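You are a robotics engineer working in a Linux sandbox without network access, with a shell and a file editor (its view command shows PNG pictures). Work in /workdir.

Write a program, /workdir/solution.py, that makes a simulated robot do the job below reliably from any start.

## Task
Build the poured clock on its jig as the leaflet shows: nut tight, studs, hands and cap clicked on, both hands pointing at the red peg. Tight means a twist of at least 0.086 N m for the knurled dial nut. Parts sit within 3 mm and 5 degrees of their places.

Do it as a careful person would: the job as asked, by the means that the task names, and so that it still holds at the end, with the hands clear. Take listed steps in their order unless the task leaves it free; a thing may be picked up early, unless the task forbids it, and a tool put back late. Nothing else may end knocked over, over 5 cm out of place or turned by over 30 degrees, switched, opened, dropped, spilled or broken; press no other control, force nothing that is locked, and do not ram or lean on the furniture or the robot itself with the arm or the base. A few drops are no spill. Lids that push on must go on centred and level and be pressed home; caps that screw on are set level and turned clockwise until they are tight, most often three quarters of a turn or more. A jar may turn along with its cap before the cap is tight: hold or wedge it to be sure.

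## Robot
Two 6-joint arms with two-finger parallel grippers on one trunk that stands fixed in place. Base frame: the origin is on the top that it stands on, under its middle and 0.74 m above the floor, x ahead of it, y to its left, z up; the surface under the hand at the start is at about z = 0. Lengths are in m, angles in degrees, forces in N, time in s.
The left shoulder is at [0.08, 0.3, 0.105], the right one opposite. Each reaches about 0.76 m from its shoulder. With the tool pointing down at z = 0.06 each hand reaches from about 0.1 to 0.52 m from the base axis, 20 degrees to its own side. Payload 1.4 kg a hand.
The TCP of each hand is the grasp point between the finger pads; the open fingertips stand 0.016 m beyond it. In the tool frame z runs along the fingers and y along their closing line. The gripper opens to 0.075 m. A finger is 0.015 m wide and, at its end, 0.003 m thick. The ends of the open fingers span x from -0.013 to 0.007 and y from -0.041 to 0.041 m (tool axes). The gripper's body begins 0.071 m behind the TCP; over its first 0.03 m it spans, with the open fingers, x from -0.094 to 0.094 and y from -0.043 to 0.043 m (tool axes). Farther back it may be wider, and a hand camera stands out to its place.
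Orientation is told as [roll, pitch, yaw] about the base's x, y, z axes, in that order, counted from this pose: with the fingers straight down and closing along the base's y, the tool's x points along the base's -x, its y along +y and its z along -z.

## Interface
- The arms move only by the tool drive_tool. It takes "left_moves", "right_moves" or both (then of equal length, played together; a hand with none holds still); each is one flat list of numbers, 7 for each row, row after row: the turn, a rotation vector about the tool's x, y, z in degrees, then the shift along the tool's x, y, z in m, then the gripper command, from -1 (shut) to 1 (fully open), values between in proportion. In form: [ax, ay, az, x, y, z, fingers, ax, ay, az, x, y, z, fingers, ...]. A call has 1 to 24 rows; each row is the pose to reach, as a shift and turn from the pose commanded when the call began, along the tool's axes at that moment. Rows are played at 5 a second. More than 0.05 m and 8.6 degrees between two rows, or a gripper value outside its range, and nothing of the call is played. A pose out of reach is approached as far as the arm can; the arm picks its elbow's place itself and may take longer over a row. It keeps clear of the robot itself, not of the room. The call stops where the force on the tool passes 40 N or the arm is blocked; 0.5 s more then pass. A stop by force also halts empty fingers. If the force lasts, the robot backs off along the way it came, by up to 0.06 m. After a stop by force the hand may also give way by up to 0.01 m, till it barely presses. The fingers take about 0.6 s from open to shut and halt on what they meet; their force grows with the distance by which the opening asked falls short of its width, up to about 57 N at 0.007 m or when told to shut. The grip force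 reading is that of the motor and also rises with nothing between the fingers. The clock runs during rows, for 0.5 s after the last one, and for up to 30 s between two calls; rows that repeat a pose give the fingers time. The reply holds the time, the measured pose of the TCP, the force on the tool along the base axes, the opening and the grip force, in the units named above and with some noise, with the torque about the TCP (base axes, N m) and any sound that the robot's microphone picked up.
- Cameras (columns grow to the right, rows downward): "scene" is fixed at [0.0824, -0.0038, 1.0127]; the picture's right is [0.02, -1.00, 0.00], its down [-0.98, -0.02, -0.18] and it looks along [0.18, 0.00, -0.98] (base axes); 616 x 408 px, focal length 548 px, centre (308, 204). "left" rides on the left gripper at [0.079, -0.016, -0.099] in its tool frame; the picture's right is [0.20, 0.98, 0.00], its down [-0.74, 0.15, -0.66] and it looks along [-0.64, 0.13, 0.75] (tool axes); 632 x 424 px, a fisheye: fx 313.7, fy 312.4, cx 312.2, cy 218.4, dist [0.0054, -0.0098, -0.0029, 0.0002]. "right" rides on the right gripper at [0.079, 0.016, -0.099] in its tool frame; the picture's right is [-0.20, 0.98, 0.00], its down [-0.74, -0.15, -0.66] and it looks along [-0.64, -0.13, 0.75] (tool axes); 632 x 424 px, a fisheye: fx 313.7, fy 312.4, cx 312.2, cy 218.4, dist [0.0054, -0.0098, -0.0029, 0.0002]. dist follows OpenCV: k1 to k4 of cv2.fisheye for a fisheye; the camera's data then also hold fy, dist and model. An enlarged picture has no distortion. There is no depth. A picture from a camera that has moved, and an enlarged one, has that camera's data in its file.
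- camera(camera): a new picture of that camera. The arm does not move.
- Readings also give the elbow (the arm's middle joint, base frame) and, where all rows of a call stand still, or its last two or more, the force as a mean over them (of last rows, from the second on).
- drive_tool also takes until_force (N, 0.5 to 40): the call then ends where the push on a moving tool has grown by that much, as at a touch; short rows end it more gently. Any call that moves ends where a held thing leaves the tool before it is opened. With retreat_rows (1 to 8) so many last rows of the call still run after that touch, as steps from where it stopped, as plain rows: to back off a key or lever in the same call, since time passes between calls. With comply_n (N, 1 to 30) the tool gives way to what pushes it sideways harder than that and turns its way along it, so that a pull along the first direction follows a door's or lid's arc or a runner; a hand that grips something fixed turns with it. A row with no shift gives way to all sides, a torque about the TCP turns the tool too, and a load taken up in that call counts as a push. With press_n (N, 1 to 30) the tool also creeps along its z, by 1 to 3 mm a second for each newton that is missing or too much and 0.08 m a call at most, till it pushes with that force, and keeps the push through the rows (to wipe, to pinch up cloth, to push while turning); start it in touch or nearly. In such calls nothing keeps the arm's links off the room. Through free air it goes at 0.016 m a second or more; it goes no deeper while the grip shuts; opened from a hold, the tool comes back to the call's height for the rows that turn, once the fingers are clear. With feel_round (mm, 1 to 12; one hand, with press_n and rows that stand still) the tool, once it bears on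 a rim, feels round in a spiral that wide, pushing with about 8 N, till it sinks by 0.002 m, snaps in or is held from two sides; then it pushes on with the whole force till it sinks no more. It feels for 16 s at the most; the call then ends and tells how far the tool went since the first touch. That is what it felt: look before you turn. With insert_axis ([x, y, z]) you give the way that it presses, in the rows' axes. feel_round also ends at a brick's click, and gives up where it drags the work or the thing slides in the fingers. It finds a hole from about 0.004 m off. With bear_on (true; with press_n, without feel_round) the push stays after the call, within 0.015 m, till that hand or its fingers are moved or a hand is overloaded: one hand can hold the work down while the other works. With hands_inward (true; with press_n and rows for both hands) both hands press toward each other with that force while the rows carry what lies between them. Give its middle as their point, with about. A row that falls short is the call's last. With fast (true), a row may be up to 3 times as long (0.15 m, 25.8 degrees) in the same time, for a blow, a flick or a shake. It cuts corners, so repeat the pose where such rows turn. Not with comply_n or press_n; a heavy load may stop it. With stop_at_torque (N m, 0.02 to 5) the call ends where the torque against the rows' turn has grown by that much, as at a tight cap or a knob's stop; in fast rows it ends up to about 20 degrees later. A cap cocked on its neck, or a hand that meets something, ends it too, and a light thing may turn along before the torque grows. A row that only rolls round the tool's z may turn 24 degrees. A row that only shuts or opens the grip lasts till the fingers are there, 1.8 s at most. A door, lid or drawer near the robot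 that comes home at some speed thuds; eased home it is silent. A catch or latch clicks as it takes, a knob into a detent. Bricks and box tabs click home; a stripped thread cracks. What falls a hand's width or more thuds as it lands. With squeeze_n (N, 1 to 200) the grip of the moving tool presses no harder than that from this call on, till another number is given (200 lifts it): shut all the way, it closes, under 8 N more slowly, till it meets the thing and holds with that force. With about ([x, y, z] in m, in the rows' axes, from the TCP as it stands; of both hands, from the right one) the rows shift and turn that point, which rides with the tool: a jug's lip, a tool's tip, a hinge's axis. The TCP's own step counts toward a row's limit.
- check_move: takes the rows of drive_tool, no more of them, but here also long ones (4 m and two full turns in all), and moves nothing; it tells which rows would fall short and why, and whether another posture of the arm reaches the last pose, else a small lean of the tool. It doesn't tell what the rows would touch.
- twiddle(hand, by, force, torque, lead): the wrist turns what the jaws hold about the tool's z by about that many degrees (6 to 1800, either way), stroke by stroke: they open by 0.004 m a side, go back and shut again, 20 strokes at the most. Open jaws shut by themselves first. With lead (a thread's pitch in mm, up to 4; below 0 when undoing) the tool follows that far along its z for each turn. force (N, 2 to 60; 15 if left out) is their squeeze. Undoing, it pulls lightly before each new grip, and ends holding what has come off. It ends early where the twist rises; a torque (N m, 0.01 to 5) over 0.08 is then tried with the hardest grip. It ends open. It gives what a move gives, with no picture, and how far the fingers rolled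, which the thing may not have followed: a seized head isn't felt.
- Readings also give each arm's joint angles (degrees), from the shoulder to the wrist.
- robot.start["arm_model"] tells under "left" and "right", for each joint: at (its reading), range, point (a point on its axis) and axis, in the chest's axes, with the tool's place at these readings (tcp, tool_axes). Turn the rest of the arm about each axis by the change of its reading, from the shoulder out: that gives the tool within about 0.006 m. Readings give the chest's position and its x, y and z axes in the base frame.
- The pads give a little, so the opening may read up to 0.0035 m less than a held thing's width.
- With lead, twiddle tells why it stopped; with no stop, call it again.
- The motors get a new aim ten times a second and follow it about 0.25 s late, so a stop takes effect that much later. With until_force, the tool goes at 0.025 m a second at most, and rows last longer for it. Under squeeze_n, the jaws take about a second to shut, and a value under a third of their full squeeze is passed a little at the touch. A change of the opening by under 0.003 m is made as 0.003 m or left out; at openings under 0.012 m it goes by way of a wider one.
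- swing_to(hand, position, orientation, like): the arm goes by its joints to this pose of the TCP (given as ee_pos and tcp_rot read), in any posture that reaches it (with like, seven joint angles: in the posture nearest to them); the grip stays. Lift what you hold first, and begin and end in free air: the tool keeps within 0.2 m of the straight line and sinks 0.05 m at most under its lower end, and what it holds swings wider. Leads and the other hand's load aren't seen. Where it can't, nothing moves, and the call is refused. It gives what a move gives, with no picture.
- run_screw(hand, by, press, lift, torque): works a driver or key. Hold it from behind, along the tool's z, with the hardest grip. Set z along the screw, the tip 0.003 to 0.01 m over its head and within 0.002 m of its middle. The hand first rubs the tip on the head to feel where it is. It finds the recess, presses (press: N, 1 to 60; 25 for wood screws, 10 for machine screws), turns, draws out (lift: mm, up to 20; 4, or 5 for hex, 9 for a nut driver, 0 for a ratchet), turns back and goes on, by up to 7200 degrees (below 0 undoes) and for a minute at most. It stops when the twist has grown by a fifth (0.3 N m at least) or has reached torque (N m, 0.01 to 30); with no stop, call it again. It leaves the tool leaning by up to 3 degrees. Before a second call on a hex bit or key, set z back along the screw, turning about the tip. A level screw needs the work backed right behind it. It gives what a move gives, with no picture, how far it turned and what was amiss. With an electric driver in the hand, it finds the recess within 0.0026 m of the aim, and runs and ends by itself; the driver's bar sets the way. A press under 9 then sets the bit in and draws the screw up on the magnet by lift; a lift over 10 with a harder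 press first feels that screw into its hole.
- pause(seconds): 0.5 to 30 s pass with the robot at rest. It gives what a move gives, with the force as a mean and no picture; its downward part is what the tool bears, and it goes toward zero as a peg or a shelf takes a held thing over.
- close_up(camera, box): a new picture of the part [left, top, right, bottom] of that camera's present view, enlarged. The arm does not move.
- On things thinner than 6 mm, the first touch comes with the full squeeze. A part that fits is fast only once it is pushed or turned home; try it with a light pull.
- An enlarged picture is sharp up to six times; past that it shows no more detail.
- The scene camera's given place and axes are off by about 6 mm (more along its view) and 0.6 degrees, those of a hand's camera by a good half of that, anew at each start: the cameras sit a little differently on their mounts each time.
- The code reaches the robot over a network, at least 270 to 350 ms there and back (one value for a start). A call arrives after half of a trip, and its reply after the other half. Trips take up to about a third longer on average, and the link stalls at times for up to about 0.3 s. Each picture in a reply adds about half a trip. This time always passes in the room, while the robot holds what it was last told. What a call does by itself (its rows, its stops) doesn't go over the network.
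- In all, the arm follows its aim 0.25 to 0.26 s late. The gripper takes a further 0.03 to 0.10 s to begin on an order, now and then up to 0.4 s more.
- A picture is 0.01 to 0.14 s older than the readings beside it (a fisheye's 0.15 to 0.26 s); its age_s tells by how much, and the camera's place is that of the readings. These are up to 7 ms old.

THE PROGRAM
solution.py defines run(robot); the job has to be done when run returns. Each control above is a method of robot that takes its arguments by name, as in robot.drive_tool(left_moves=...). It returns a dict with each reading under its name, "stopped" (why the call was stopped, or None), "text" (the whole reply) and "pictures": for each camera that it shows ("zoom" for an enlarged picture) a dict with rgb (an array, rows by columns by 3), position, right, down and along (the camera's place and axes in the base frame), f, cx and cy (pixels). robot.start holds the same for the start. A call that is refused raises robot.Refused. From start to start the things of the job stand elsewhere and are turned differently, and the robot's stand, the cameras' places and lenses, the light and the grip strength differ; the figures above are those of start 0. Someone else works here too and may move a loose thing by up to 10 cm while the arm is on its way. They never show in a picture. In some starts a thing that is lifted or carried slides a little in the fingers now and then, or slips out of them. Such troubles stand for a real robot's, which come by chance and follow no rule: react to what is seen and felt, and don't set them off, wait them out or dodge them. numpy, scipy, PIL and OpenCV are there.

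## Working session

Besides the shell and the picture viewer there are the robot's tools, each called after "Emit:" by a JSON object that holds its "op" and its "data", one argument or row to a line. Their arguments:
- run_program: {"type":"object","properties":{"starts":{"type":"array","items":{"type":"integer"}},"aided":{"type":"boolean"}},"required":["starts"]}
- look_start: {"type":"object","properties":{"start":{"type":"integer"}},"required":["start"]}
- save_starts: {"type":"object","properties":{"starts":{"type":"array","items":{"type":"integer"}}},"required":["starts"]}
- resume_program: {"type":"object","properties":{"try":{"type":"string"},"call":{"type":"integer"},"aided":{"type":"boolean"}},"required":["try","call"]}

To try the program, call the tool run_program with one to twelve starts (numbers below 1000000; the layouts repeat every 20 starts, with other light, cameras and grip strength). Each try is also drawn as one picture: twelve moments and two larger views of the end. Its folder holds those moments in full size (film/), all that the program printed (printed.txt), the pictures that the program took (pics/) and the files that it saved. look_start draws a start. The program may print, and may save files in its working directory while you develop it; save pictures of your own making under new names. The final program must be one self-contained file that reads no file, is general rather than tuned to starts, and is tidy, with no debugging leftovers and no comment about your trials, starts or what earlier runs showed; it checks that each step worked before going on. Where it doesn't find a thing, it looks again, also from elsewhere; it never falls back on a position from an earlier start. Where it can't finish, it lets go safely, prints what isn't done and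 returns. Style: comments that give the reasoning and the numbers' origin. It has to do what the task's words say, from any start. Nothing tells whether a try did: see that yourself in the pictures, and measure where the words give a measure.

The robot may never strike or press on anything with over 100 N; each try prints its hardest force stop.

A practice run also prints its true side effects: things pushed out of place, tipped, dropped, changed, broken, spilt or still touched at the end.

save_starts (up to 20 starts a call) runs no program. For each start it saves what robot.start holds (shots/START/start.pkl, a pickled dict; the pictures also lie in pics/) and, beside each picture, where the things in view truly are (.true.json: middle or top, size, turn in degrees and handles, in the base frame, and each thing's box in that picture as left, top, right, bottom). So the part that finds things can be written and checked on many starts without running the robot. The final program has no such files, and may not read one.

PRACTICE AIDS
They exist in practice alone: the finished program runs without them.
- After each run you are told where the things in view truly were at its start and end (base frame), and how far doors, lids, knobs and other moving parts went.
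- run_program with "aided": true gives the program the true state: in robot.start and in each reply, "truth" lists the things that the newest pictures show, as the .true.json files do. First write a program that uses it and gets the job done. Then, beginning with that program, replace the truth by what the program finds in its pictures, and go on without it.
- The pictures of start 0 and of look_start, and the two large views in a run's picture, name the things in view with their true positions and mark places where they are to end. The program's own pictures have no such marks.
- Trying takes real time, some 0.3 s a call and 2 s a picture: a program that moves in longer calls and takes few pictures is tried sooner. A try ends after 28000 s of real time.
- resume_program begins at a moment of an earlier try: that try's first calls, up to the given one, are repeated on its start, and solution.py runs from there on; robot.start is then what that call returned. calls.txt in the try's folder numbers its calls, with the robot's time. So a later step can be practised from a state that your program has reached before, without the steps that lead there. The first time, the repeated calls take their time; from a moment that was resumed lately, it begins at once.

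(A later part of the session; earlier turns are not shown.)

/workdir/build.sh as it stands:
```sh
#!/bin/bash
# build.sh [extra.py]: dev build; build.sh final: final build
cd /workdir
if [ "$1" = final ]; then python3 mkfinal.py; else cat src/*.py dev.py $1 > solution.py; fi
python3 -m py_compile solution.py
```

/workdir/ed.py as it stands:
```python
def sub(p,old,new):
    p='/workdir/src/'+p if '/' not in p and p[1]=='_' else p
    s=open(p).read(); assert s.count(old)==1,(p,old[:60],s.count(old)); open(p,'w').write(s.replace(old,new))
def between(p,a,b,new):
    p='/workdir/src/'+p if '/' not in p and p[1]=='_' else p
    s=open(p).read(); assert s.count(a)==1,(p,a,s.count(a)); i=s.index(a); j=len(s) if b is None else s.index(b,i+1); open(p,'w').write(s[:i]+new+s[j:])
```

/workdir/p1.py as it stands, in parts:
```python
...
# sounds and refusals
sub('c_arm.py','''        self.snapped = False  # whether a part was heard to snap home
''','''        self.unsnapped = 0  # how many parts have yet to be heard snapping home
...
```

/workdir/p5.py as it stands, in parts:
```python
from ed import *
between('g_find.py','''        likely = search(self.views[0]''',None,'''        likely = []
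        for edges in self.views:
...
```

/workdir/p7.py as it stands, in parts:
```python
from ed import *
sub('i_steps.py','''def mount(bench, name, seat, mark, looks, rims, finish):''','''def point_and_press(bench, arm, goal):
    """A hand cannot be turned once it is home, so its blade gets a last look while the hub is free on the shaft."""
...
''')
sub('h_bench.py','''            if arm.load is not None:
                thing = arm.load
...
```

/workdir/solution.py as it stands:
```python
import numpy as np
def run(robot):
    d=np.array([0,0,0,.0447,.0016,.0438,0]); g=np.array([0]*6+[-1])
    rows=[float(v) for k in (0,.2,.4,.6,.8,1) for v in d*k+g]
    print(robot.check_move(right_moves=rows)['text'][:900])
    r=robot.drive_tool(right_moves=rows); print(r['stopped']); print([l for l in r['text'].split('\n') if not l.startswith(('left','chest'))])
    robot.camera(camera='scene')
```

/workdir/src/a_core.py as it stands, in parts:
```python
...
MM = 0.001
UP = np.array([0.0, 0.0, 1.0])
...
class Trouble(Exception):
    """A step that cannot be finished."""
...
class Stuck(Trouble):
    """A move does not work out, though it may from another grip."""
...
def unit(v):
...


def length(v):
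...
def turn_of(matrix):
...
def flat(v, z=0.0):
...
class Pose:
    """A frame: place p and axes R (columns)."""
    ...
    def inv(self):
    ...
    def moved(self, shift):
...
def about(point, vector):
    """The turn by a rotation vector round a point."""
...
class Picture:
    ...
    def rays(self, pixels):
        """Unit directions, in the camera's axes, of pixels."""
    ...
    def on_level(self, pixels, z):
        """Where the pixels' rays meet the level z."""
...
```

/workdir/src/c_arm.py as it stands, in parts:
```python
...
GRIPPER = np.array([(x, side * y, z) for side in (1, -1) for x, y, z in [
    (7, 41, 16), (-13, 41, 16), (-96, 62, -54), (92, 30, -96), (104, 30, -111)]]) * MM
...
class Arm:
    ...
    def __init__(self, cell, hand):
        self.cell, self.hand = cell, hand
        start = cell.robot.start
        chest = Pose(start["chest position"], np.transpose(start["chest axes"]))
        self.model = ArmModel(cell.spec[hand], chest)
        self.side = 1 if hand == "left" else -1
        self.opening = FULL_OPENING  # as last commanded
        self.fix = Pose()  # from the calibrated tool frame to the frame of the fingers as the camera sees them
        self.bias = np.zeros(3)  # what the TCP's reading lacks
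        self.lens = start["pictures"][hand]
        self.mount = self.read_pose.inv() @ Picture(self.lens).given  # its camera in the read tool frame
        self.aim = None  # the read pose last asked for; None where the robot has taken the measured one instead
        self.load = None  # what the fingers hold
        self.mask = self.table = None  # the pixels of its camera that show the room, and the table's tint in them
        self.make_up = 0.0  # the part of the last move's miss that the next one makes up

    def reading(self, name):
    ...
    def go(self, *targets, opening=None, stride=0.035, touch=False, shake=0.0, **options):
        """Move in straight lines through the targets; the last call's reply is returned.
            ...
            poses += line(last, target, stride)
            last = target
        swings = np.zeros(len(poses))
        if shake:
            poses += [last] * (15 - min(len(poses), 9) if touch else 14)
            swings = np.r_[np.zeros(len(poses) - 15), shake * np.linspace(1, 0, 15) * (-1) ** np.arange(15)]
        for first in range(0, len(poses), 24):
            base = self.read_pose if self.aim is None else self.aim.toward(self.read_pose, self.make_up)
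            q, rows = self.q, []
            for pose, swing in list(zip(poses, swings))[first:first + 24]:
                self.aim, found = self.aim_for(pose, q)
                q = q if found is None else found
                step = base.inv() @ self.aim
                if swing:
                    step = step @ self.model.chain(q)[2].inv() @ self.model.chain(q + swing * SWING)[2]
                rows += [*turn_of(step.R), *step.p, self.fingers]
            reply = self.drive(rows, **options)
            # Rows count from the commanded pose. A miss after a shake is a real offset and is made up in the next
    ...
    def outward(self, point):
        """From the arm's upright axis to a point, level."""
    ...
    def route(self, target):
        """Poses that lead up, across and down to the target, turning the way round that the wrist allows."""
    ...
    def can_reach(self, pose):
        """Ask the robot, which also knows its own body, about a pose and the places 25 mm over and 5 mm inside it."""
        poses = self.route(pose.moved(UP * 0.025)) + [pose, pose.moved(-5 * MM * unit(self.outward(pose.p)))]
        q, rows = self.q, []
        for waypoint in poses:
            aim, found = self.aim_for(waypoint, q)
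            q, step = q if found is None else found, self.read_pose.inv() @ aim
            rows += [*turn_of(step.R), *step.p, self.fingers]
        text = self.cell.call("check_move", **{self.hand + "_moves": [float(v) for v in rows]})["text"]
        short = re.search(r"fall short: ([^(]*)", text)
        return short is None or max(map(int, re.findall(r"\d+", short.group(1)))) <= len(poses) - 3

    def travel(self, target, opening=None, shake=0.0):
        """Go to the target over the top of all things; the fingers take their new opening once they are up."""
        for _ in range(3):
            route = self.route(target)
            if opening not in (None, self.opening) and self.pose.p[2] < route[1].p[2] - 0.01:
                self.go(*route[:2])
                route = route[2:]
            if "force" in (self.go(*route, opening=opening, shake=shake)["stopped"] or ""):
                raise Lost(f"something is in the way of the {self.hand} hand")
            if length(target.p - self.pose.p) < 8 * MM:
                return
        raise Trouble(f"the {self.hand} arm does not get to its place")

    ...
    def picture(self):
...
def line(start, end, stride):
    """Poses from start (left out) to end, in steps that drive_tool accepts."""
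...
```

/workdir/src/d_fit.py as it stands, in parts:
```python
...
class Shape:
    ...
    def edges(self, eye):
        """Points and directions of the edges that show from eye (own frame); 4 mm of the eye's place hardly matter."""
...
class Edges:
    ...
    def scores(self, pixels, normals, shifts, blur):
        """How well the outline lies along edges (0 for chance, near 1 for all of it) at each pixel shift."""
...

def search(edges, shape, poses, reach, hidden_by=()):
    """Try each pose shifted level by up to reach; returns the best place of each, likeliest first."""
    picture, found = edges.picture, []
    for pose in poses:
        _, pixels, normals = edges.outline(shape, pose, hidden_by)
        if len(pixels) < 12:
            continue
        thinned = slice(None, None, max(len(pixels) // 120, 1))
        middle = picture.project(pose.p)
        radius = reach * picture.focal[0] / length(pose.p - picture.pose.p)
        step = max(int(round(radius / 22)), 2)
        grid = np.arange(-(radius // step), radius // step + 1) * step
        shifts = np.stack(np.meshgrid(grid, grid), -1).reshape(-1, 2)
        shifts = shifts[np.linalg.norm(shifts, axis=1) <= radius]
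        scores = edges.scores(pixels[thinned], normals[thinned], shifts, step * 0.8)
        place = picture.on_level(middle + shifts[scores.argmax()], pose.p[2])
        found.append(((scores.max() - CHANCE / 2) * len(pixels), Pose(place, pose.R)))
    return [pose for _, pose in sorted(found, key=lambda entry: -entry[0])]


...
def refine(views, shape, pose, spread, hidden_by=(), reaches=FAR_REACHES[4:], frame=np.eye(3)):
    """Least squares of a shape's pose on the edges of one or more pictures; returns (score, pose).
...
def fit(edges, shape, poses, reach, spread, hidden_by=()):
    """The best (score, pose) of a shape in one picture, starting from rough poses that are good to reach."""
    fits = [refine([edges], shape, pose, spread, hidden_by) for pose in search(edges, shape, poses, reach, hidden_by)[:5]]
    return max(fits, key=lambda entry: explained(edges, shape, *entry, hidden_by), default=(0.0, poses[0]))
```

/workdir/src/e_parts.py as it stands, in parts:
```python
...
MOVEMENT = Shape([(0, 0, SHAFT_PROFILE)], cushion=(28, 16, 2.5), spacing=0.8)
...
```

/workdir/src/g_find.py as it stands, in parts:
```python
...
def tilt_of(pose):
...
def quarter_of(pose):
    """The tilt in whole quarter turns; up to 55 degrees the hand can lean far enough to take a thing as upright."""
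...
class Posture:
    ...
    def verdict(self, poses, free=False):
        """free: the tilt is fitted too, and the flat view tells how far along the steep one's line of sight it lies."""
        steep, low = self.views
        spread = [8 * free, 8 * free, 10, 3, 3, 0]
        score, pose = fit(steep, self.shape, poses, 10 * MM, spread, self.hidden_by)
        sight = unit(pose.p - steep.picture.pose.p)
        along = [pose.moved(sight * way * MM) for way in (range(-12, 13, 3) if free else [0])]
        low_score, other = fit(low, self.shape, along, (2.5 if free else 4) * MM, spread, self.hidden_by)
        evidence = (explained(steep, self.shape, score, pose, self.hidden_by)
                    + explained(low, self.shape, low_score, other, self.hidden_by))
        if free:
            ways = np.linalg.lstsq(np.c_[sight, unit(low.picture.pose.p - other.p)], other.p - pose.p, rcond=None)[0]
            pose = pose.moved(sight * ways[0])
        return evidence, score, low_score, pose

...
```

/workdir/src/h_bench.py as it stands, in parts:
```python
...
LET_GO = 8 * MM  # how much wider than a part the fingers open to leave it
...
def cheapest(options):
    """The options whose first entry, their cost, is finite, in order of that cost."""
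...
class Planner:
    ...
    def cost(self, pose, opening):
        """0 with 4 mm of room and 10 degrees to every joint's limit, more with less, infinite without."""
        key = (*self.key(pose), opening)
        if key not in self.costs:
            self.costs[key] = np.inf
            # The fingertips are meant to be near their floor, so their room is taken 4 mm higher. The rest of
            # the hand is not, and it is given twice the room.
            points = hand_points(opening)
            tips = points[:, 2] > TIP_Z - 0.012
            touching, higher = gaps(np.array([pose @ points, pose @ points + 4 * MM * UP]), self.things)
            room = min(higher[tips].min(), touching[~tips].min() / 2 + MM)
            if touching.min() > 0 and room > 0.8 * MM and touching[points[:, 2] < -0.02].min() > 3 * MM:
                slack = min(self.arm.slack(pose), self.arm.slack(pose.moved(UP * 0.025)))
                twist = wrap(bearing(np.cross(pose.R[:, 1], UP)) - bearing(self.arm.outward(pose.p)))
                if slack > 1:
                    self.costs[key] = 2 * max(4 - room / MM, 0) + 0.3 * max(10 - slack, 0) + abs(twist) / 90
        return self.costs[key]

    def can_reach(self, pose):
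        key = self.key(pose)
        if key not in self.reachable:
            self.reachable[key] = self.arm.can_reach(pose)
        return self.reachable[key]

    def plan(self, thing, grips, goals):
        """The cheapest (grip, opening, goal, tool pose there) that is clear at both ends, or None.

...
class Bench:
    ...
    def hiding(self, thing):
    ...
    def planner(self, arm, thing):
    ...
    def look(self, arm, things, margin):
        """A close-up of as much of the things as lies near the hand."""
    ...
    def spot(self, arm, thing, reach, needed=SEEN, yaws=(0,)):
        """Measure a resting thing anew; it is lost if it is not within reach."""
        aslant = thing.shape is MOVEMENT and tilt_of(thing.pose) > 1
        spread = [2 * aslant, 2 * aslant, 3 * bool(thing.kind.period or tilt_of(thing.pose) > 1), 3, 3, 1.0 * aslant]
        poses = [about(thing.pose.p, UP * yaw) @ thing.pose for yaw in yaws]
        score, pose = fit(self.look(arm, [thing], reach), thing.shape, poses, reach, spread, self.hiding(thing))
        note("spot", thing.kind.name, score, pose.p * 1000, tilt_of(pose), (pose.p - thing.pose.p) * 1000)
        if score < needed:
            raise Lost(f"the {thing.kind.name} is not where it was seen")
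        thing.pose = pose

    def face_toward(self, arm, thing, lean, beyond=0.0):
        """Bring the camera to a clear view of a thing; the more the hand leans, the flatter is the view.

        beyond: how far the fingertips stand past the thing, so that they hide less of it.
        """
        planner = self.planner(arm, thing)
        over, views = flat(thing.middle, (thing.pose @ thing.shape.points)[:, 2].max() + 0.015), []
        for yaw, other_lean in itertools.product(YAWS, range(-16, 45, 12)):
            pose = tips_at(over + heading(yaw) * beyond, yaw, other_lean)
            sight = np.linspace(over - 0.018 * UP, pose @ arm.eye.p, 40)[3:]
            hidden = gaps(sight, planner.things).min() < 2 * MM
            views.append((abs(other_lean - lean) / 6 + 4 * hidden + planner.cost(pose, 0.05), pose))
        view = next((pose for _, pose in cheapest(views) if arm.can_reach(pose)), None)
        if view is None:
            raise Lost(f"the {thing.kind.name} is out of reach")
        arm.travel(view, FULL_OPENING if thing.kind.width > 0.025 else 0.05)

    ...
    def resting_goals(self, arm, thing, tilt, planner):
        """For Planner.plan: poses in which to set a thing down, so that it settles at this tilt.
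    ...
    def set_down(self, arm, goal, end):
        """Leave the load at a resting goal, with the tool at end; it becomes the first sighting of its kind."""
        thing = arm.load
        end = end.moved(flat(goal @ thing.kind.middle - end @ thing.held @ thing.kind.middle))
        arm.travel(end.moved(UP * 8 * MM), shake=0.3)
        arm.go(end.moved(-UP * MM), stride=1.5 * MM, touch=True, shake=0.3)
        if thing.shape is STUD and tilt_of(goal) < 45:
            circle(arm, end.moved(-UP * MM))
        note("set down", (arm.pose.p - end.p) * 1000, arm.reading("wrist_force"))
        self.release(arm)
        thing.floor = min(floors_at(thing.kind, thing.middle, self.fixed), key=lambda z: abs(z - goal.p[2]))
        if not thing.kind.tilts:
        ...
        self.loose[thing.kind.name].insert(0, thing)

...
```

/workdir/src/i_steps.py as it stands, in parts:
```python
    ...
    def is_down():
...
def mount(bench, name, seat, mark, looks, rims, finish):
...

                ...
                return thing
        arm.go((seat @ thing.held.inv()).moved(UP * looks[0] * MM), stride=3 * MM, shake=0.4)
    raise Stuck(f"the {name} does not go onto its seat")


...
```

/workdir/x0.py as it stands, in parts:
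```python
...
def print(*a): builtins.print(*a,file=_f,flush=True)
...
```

```bash
cd /workdir && cat > e1.py <<'E'
from ed import *
sub('d_fit.py','''def search(edges, shape, poses, reach, hidden_by=()):
    """Try each pose shifted level by up to reach; returns the best place of each, likeliest first."""''','''def search(edges, shape, poses, reach, hidden_by=(), rise=0.0):
    """Try each pose shifted in the picture by up to reach; returns the best place of each, likeliest first.

    rise: how unsure the height is, compared with the level place.
    """''')
sub('d_fit.py','''        place = picture.on_level(middle + shifts[scores.argmax()], pose.p[2])
''','''        ray = picture.pose.R @ picture.rays(middle + shifts[scores.argmax()])
        weighted = flat(ray * (rise ** 2 + 1e-4), ray[2])
        place = picture.pose.p + ray * (weighted @ (pose.p - picture.pose.p)) / (weighted @ ray)
''')
sub('d_fit.py','''    fits = [refine([edges], shape, pose, spread, hidden_by) for pose in search(edges, shape, poses, reach, hidden_by)[:5]]
''','''    starts = search(edges, shape, poses, reach, hidden_by, spread[5] / spread[3])
    fits = [refine([edges], shape, pose, spread, hidden_by) for pose in starts[:5]]
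''')
sub('g_find.py','''(2.5 if free else 4) * MM, spread, self.hidden_by)''','''(2.5 if free else 4) * MM, spread[:5] + [1.5], self.hidden_by)''')
sub('h_bench.py','''        aslant = thing.shape is MOVEMENT and tilt_of(thing.pose) > 1
        spread = [2 * aslant, 2 * aslant, 3 * bool(thing.kind.period or tilt_of(thing.pose) > 1), 3, 3, 1.0 * aslant]
        poses = [about(thing.pose.p, UP * yaw) @ thing.pose for yaw in yaws]
        score, pose = fit(self.look(arm, [thing], reach), thing.shape, poses, reach, spread, self.hiding(thing))
''','''        edges, tilted = self.look(arm, [thing], reach), tilt_of(thing.pose) > 1
        aslant = tilted and thing.shape is MOVEMENT
        # In a flat view, a slight error of the camera's height would pass for a long shift along the floor.
        grazing = unit(edges.picture.pose.p - thing.pose.p)[2] < 0.3
        spread = [2 * aslant, 2 * aslant, 3 * bool(thing.kind.period or tilted), 3, 3, 1.0 * (aslant or grazing)]
        poses = [about(thing.pose.p, UP * yaw) @ thing.pose for yaw in yaws]
        score, pose = fit(edges, thing.shape, poses, reach, spread, self.hiding(thing))
''')
between('c_arm.py','    def can_reach(self, pose):','        q, rows = self.q, []\n        for waypoint','''    def can_reach(self, pose):
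        """Ask the robot, which also knows its own body, about the way down to a pose and a place 5 mm inside it."""
        if any(length(pose.p - other.p) < 0.012 and length(turn_of(pose.R @ other.R.T)) < 12 for other in self.blocked):
            return False
        *across, over, down, _ = self.route(pose)
        descent = [*line(over, down, 0.02), *line(down, pose, 0.025), pose.moved(-5 * MM * unit(self.outward(pose.p)))]
        poses = [*across, over, *descent][-24:]
''')
sub('c_arm.py','<= len(poses) - 3','<= len(poses) - len(descent)')
sub('c_arm.py','''        raise Trouble(f"the {self.hand} arm does not get to its place")''','''        self.blocked.append(target)
        raise Stuck(f"the {self.hand} arm does not get to its place")''')
sub('c_arm.py','''        self.make_up = 0.0  # the part''','''        self.blocked = []  # poses that the arm has failed to get to
        self.make_up = 0.0  # the part''')
sub('h_bench.py','''                planner = self.planner(arm, thing)
                goals = self.resting_goals(arm, thing, quarter_of(arm.pose @ thing.held), planner)
                ends = [(cost + planner.cost(end := goal @ thing.held.inv(), thing.kind.width + LET_GO), goal, end)
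                        for cost, goal in goals(thing.held)]
                for _, goal, end in cheapest(ends):
                    if planner.can_reach(end):
                        self.set_down(arm, goal, end)
                        break
''','''                planner = self.planner(arm, thing)
                for tilt in (quarter_of(arm.pose @ thing.held), 0, *thing.kind.tilts):
                    ends = [(cost + planner.cost(end := goal @ thing.held.inv(), thing.kind.width + LET_GO), goal, end)
                            for cost, goal in self.resting_goals(arm, thing, tilt, planner)(thing.held)]
                    place = next((place for _, *place in cheapest(ends) if planner.can_reach(place[1])), None)
                    if place:
                        self.set_down(arm, *place)
                        break
                else:
                    raise Trouble(f"there is no place to put the {thing.kind.name} down")
''')
sub('h_bench.py','''                if slack > 1:
                    self.costs[key] = 2 * max(4 - room / MM, 0) + 0.3 * max(10 - slack, 0) + abs(twist) / 90
''','''                # The robot holds the camera about 50 mm off the arm's upright axis.
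                inward = max(0.075 - min(length(self.arm.outward(p)) for p in pose @ GRIPPER), 0)
                if slack > 1:
                    self.costs[key] = 2 * max(4 - room / MM, 0) + 0.3 * max(10 - slack, 0) + abs(twist) / 90 + 150 * inward
''')
sub('i_steps.py','''arm.reading("wrist_force"))
    return is_down()
''','''arm.reading("wrist_force"))
    return is_down() and length(flat(arm.pose.p - goal.p)) < 2.5 * MM  # farther out it has slid down beside its pin
''')
sub('i_steps.py','''        arm.go((seat @ thing.held.inv()).moved(UP * looks[0] * MM), stride=3 * MM, shake=0.4)
''','''        arm.go(Pose(flat(arm.pose.p, (seat @ thing.held.inv()).p[2] + (looks[0] + 4) * MM), arm.pose.R), stride=3 * MM, shake=0.4)
''')
E
python3 e1.py && grep -n "def flat" -A4 src/a_core.py; grep -n "tilts" src/e_parts.py | head -3; sed -n '/^KINDS/,/^$/p' src/e_parts.py src/g_find.py src/f_survey.py | cut -c1-150; cat runs/03[57]*/dbg.txt | grep -E "sink|circled" | python3 -c "
import sys,re,numpy as np
v=[]
for l in sys.stdin:
    m=re.findall(r'\[([^]]*)\]',l); a=np.array(m[1].split(),float)
    if a[2]<2.1 and np.hypot(*a[:2])>1.9: print(l.strip()[:90])
"
```

```text
63:def flat(v, z=0.0):
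64-    return np.array([v[0], v[1], z])
65-
66-
67-def skew(v):
KINDS = {kind.name: kind for kind in [
    Kind("jig", JIG, WOOD, 17, 18, period=360, mark=PEG_MARK, rest=0),
    Kind("board", BOARD, GREY, 8, 12, period=360, mark=RACK_MARK, rest=0),
    Kind("face", FACE, BLUE, 4, 36, (25.5, 2.2, 35), period=360, mark=RING_MARK, rest=31),
    Kind("movement", MOVEMENT, BLACK, 13, 18, (56, 4, 30), period=90),
    Kind("washer", WASHER, RED, 3, 18, (28, 0.4, 10)),
    Kind("minute hand", MINUTE, YELLOW, 1, 18, (15, 2.5, 45), period=360),
    Kind("hour hand", HOUR, YELLOW, 1, 18, (15, 2.5, 45), period=360),
    Kind("nut", NUT, BRASS, 7, 12, (21.6, 2, 30), tilts=[90]),
    Kind("stud", STUD, WHITE, 4, 18, (14, 2, 45), tilts=[48, 90, 180], count=4),
    Kind("cap", CAP, BLACK, 5, 12, (12.2, 2, 45), tilts=[90, 180])]}
DIAL = Kind("face", FACE, BLUE, 4, 43, period=360, mark=RING_MARK, rest=38)  # the face as it lies on the jig

[153] sink 3.00 [ 0.2 -2.   2. ] [-0.1  0.4  2.1]
[699]   circled feel_round 1.00 [ 2.4 -2.2 -0.7] [3.2 0.7 2. ]
[717]   circled nudge [ 2.7 -3.8  0.3] [ 5.2 -2.   2.9]
```

```bash
cd /workdir && python3 - <<'E'
from ed import *
sub('c_arm.py','length(pose.p - other.p) < 0.012','length(flat(pose.p - other.p)) < 0.012')
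E
sed -n '1,/^class Posture/p' src/g_find.py | grep -v '^    Kind(' ; cat src/f_survey.py
```

```text
# ---------------------------------------------------------------- finding things

# Colours as log brightness, log red/green and log green/blue, counted from the table's own colour, which takes
# out the light and the camera's cast. Each entry: the mean as measured in pictures, and a generous spread.
TINT = np.array([[1 / 3, 1 / 3, 1 / 3], [1, -1, 0], [0, 1, -1]], np.float32)
WOOD = (-0.28, 0.19, 0.17), (0.35, 0.08, 0.09)
GREY = (0.15, -0.10, -0.18), (0.35, 0.06, 0.08)
WHITE = (0.65, -0.10, -0.16), (0.35, 0.07, 0.10)
BLACK = (-1.05, -0.09, -0.21), (0.40, 0.08, 0.12)
RED = (-0.50, 0.86, -0.06), (0.50, 0.30, 0.20)
BLUE = (-0.05, -0.70, -0.40), (0.45, 0.35, 0.20)
YELLOW = (-0.02, 0.08, 0.86), (0.30, 0.12, 0.25)
BRASS = (-0.55, 0.13, 0.70), (0.45, 0.12, 0.28)


class Kind:
    """A kind of thing: how it looks, how it can rest and how it is held (mm, degrees, N).

    cut: the height in its own frame whose section shows best from above; level: about where that lies over the table.
    hold: its width between the pads, the fingertips' height over its underside, and the squeeze.
    period: the turn after which it looks the same (0: it is round).
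    mark: a colour and points that have it, where the outline leaves open which way it faces.
    rest: the height at which it always lies; tilts: the angles at which it can also come to rest.
    """

    def __init__(self, name, shape, colour, cut, level, hold=(0, 0, 0), period=0, mark=None, rest=None, tilts=(), count=1):
        self.name, self.shape, self.colour, self.cut, self.level = name, shape, colour, cut * MM, level * MM
        self.width, self.tips, self.squeeze = hold[0] * MM, hold[1] * MM, hold[2]
        self.period, self.mark, self.rest, self.tilts, self.count = period, mark, rest, tilts, count
        self.middle = UP * shape.bounds[:, 2].mean()

    def resting(self, place, R):
        """The pose with these axes in which it rests on place, its middle straight above."""
        return Pose(place - flat(R @ self.middle, (self.shape.points @ R[2]).min()), R)


PEG_MARK = RED, [(PEG_RADIUS, 0, z) for z in range(26, 44, 3)]
RACK_MARK = WOOD, [(x, y, 17.5) for x in (-90, -70) for y in range(-40, 110, 10)]
RING_MARK = RED, [np.array([PEG_RADIUS, 0, 5]) + 5.8 * heading(angle) for angle in range(0, 360, 45)]
# The washer is rubber and is squeezed lightly; what gets pressed home is held hard, so that it does not slide.
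KINDS = {kind.name: kind for kind in [
DIAL = Kind("face", FACE, BLUE, 4, 43, period=360, mark=RING_MARK, rest=38)  # the face as it lies on the jig


class Thing:
    """A thing and where it is."""

    def __init__(self, kind, pose, floor=0.0, shape=None):
        self.kind, self.shape, self.pose = kind, shape or kind.shape, pose
        self.floor = floor  # the height of what it rests on
        self.lay = pose  # where it lay when it was last examined
        self.held = None  # its pose in the tool frame while it is held

    @property
    def middle(self):
        return self.pose @ self.kind.middle


def tilt_of(pose):
    return float(np.degrees(np.arccos(np.clip(pose.R[2, 2], -1, 1))))


def quarter_of(pose):
    """The tilt in whole quarter turns; up to 55 degrees the hand can lean far enough to take a thing as upright."""
    return 0 if tilt_of(pose) < 55 else 90 if tilt_of(pose) < 135 else 180


def gaps(points, things):
    """How far each point lies from the table and from the things, up to 12 mm."""
    nearest = np.array(np.minimum(points[..., 2], 0.012))
    for thing in things:
        local, (low, high) = thing.pose.inv() @ points, thing.shape.bounds
        near = np.all((local > low - 0.012) & (local < high + 0.012), -1)
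        if near.any():
            nearest[near] = np.minimum(nearest[near], thing.shape.distance(local[near]))
    return nearest


def floors_at(kind, place, things):
    """The heights of the surfaces on which this kind could rest at place."""
    if kind.rest is not None:
        return [kind.rest * MM]
    radius = -kind.shape.bounds[0, 0] * (1.3 if kind.shape is MOVEMENT else 0.6)
    spots = flat(place) + radius * np.array([np.zeros(3)] + [heading(angle) for angle in range(0, 360, 30)])
    heights = np.arange(-0.25, 60, 0.5) * MM
    solid = gaps(spots[:, None] + heights[:, None] * UP, things) < 0
    return np.unique((solid * (heights + 0.25 * MM)).max(1))


def rack_holes(board):
    return [board.pose @ (np.array([x, y, 17.5]) * MM) for x, y in RACK_HOLES]


def upright_poses(kind, place, R, things):
    """The poses in which this kind could stand on place: a stud may also have its stem in a hole of the rack."""
    holes = [hole for thing in things if thing.shape is BOARD and kind.shape is STUD for hole in rack_holes(thing)]
    return [kind.resting(place, R)] + [Pose(place) for hole in holes if length(hole - place) < 6 * MM]


CELL = 1.5 * MM
GRID = np.stack(np.meshgrid(np.arange(0.07, 0.50, CELL), np.arange(-0.58, 0.52, CELL), [0.0], indexing="ij"), -1)[:, :, 0]


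def tints(picture):
    return np.log(picture.rgb.astype(np.float32) + 8) @ TINT.T


def likeness(tint, colour):
    mean, spread = np.array(colour, np.float32)
    return np.exp(-0.5 * (((tint - mean) / spread) ** 2).sum(-1))


def table_tint(pictures, mask):
    """The table fills most of the ground that one hand's survey pictures show, so its tint is their median."""
    seen = [(tints(picture), picture.project(GRID[::4, ::4])) for picture in pictures]
    return np.median(np.vstack([sample(tint, pixels)[sample(mask, pixels) > 0] for tint, pixels in seen]), 0)


class Overview:
    """Plain pictures from several places, taken together."""

    def __init__(self, pictures, arms):
        self.pictures, self.masks = pictures, [arms[picture.hand].mask for picture in pictures]
        self.tints = [tints(picture) - arms[picture.hand].table for picture in pictures]
        self.edges = [Edges(picture) for picture in pictures]
        self.plans = {}

    def sights(self, points):
        """For each picture: the pixels of an (n, m, 3) array of points, and a weight for how well it shows them."""
        sights = []
        for picture, mask in zip(self.pictures, self.masks):
            pixels = picture.project(points).astype(np.float32)
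            away = points - picture.pose.p
            weight = (away[..., 2] / np.sum(away ** 2, -1)) ** 2 * cv2.remap(mask, pixels, None, cv2.INTER_NEAREST)
            sights.append((pixels, weight.astype(np.float32)))
        return sights

    def votes(self, sights, colour):
        """How far the pictures agree that each point has this colour (0 to 1); a lone far sight counts little."""
        total = sum(weight * sample(likeness(tint, colour), pixels) for tint, (pixels, weight) in zip(self.tints, sights))
        return total / (sum(weight for _, weight in sights) + 2.0)

    def candidates(self, kind, level):
        """Poses at which the kind's colour fills its outline and stops there, best first, with that contrast."""
        if level not in self.plans:
            self.plans[level] = self.sights(GRID + UP * level)
        votes = self.votes(self.plans[level], kind.colour)
        band = 5 * MM
        half = int((np.linalg.norm(kind.shape.points[:, :2], axis=1).max() + band) / CELL) + 1
        patch = GRID[:2 * half + 1, :2 * half + 1] - GRID[half, half] + UP * kind.cut
        turns = [turn(UP * yaw) for yaw in np.arange(0, 1 if kind.shape is FACE else kind.period or 1, 5)]
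        contrasts = []
        for R in turns:
            distance = kind.shape.distance(patch @ R)
            inside, around = distance < 0, (distance > CELL) & (distance < band)
            contrasts.append(cv2.filter2D(votes, -1, (inside / inside.sum() - around / around.sum()).astype(np.float32)))
        best, which, found = np.max(contrasts, 0), np.argmax(contrasts, 0), []
        for _ in range(kind.count + 3):
            peak = np.unravel_index(best.argmax(), best.shape)
            found.append((float(best[peak]), Pose(GRID[peak] + UP * level, turns[which[peak]])))
            best[np.linalg.norm(GRID - GRID[peak], axis=-1) < max(0.7 * half * CELL, 0.011)] = -1
        return [(contrast, pose) for contrast, pose in found if contrast > 0.4 * found[0][0] or contrast > 0.2]

    def facing(self, kind, pose):
        """The pose turned so that the kind's mark lies where its colour shows."""
        colour, points = kind.mark
        turns = np.arange(0, 360, 2 if kind.shape is FACE else 180)
        poses = [Pose(flat(pose.p, kind.rest * MM), turn(UP * yaw) @ pose.R) for yaw in turns]
        marks = np.array([turned @ (np.array(points) * MM) for turned in poses])
        return poses[self.votes(self.sights(marks), colour).mean(1).argmax()]

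    def outlined(self, kind, rough, floors):
        """The score and the thing that fit the five best pictures, given a rough pose and what it may rest on."""
        weights = np.ravel([weight for _, weight in self.sights(rough.p[None, None])])
        views = [self.edges[i] for i in np.argsort(-weights)[:5] if weights[i] > 0]
        heights = floors_at(kind, rough.p, floors)
        guesses = [(pose, z) for z in heights for pose in upright_poses(kind, flat(rough.p, z), rough.R, floors)]
        slant = 4 * (kind.shape is MOVEMENT)  # it is wide enough to lean on the board's edge, by about 9 degrees
        if slant and len(heights) > 1:
            guesses += [(kind.resting(flat(rough.p, heights[0]), turn(9 * heading(way)) @ rough.R), heights[0])
                        for way in range(0, 360, 45)]
        spread = [slant, slant, 5 * bool(kind.period), 5, 5, 0.3 + slant]
        score, pose, z = max(((*refine(views, kind.shape, pose, spread), z) for pose, z in guesses), key=lambda f: f[0])
        if tilt_of(pose) < 3:
            pose = Pose(pose.p, turn(UP * bearing(pose.R[:, 0])))
            pose = pose.moved(UP * (min((guess.p[2] for guess, _ in guesses), key=lambda h: abs(h - pose.p[2])) - pose.p[2]))
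        return score, Thing(kind, pose, z)

    def find(self, kind, known, levels):
        """Things of this kind beside the known ones, likeliest first: by colour, then by their outlines."""
        found = []
        for level in levels:
            for contrast, rough in self.candidates(kind, level):
                rough = rough if kind.mark is None else self.facing(kind, rough)
                score, thing = self.outlined(kind, rough, [other for other in known if other.kind.rest is not None])
                found.append((score + contrast, thing))
        things = []
        for score, thing in sorted(found, key=lambda entry: -entry[0]):
            alike = [other for other in known + things if other.kind.colour is kind.colour]
            cut = thing.pose @ (UP * kind.cut)
            column = np.array([flat(cut, z) for z in np.arange(max(cut[2] - 3 * MM, 2 * MM), cut[2] + 0.02, 2 * MM)])
            if score > 0.35 and gaps(column, alike).min() > MM:
                things.append(thing)
                note("  seen", kind.name, score, thing.pose.p * 1000, bearing(thing.pose.R[:, 0]), tilt_of(thing.pose))
        return things


class Posture:


# ---------------------------------------------------------------- the survey

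# Views for the right hand, mirrored for the left: x, y, z (m), then yaw, lean and roll (degrees). They cover the
# table and vary every joint. The fingertips stay over 90 mm high, as the arms are not calibrated yet.
SURVEY = [(0.33, -0.25, 0.12, 0, 25, 0), (0.33, -0.27, 0.13, 0, 0, -25), (0.28, -0.31, 0.12, -85, 0, 0),
          (0.25, -0.33, 0.15, -85, 30, 0), (0.21, -0.38, 0.15, 0, 0, 0), (0.20, -0.20, 0.15, 0, 0, 0),
          (0.29, -0.25, 0.11, 0, 0, 0), (0.30, -0.22, 0.12, 90, 0, 0), (0.26, -0.20, 0.15, 100, 30, 0),
          (0.30, 0.0, 0.115, 110, 5, 0), (0.31, 0.02, 0.12, 50, 30, 0), (0.29, 0.0, 0.115, 0, 5, 0),
          (0.28, -0.02, 0.115, -45, 0, 0)]


def view_pose(arm, x, y, z, yaw, lean, roll):
    flip = -arm.side
    return Pose([x, flip * y, z], tool_axes(flip * yaw, lean, flip * roll))


def park(arm):
    arm.travel(view_pose(arm, 0.22, -0.42, 0.12, -30, 15, 0), FULL_OPENING)


def tour(cell):
    """Pictures of the whole table, by one arm after the other."""
    pictures = []
    for arm in sorted(cell.arms.values(), key=lambda arm: abs(arm.pose.p[1])):
        for view in SURVEY:
            arm.travel(view_pose(arm, *view), FULL_OPENING, shake=0.3)
            pictures.append(arm.picture())
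        park(arm)
    return pictures


def calibrate(cell, pictures):
    """Calibrate both arms on the table's own marks, and put the pictures' cameras where they truly were."""
    own = {hand: [picture for picture in pictures if picture.hand == hand] for hand in HANDS}
    tracks = tracks_between(pictures, masks := {hand: hand_mask(own[hand]) for hand in HANDS})
    miss = adjust_bundle(pictures, {hand: arm.model for hand, arm in cell.arms.items()}, tracks)
    note("bundle miss", miss)
    for hand, arm in cell.arms.items():
        arm.aim, arm.mask, arm.table = None, masks[hand], table_tint(own[hand], masks[hand])
        # The TCP's reading is off by a constant millimetre or so, which the camera's given place does not share.
        system = np.vstack([np.c_[picture.read.R, np.eye(3)] for picture in own[hand]])
        offsets = np.concatenate([picture.given.p - picture.read.p for picture in own[hand]])
        arm.mount.p, arm.bias = np.split(np.linalg.lstsq(system, offsets, rcond=None)[0], 2)
        views = [Edges(arm.close_up(arm.pose @ [0, side * 0.0385, 0.01], 0.014)) for side in (1, -1)]
        tool = views[0].picture.tool
        score, fingers = refine(views, FINGER, tool, [0.1, 0.1, 0.1, 3, 3, 3], reaches=FAR_REACHES[1:])
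        arm.fix = tool.inv() @ fingers
        note(hand, "fix", score, arm.fix.p * 1000, arm.bias * 1000)
        for picture in own[hand]:
            picture.tool = picture.pose @ arm.eye.inv()
```

```bash
cd /workdir && ./build.sh full.py && echo ok
```

```text
ok
```

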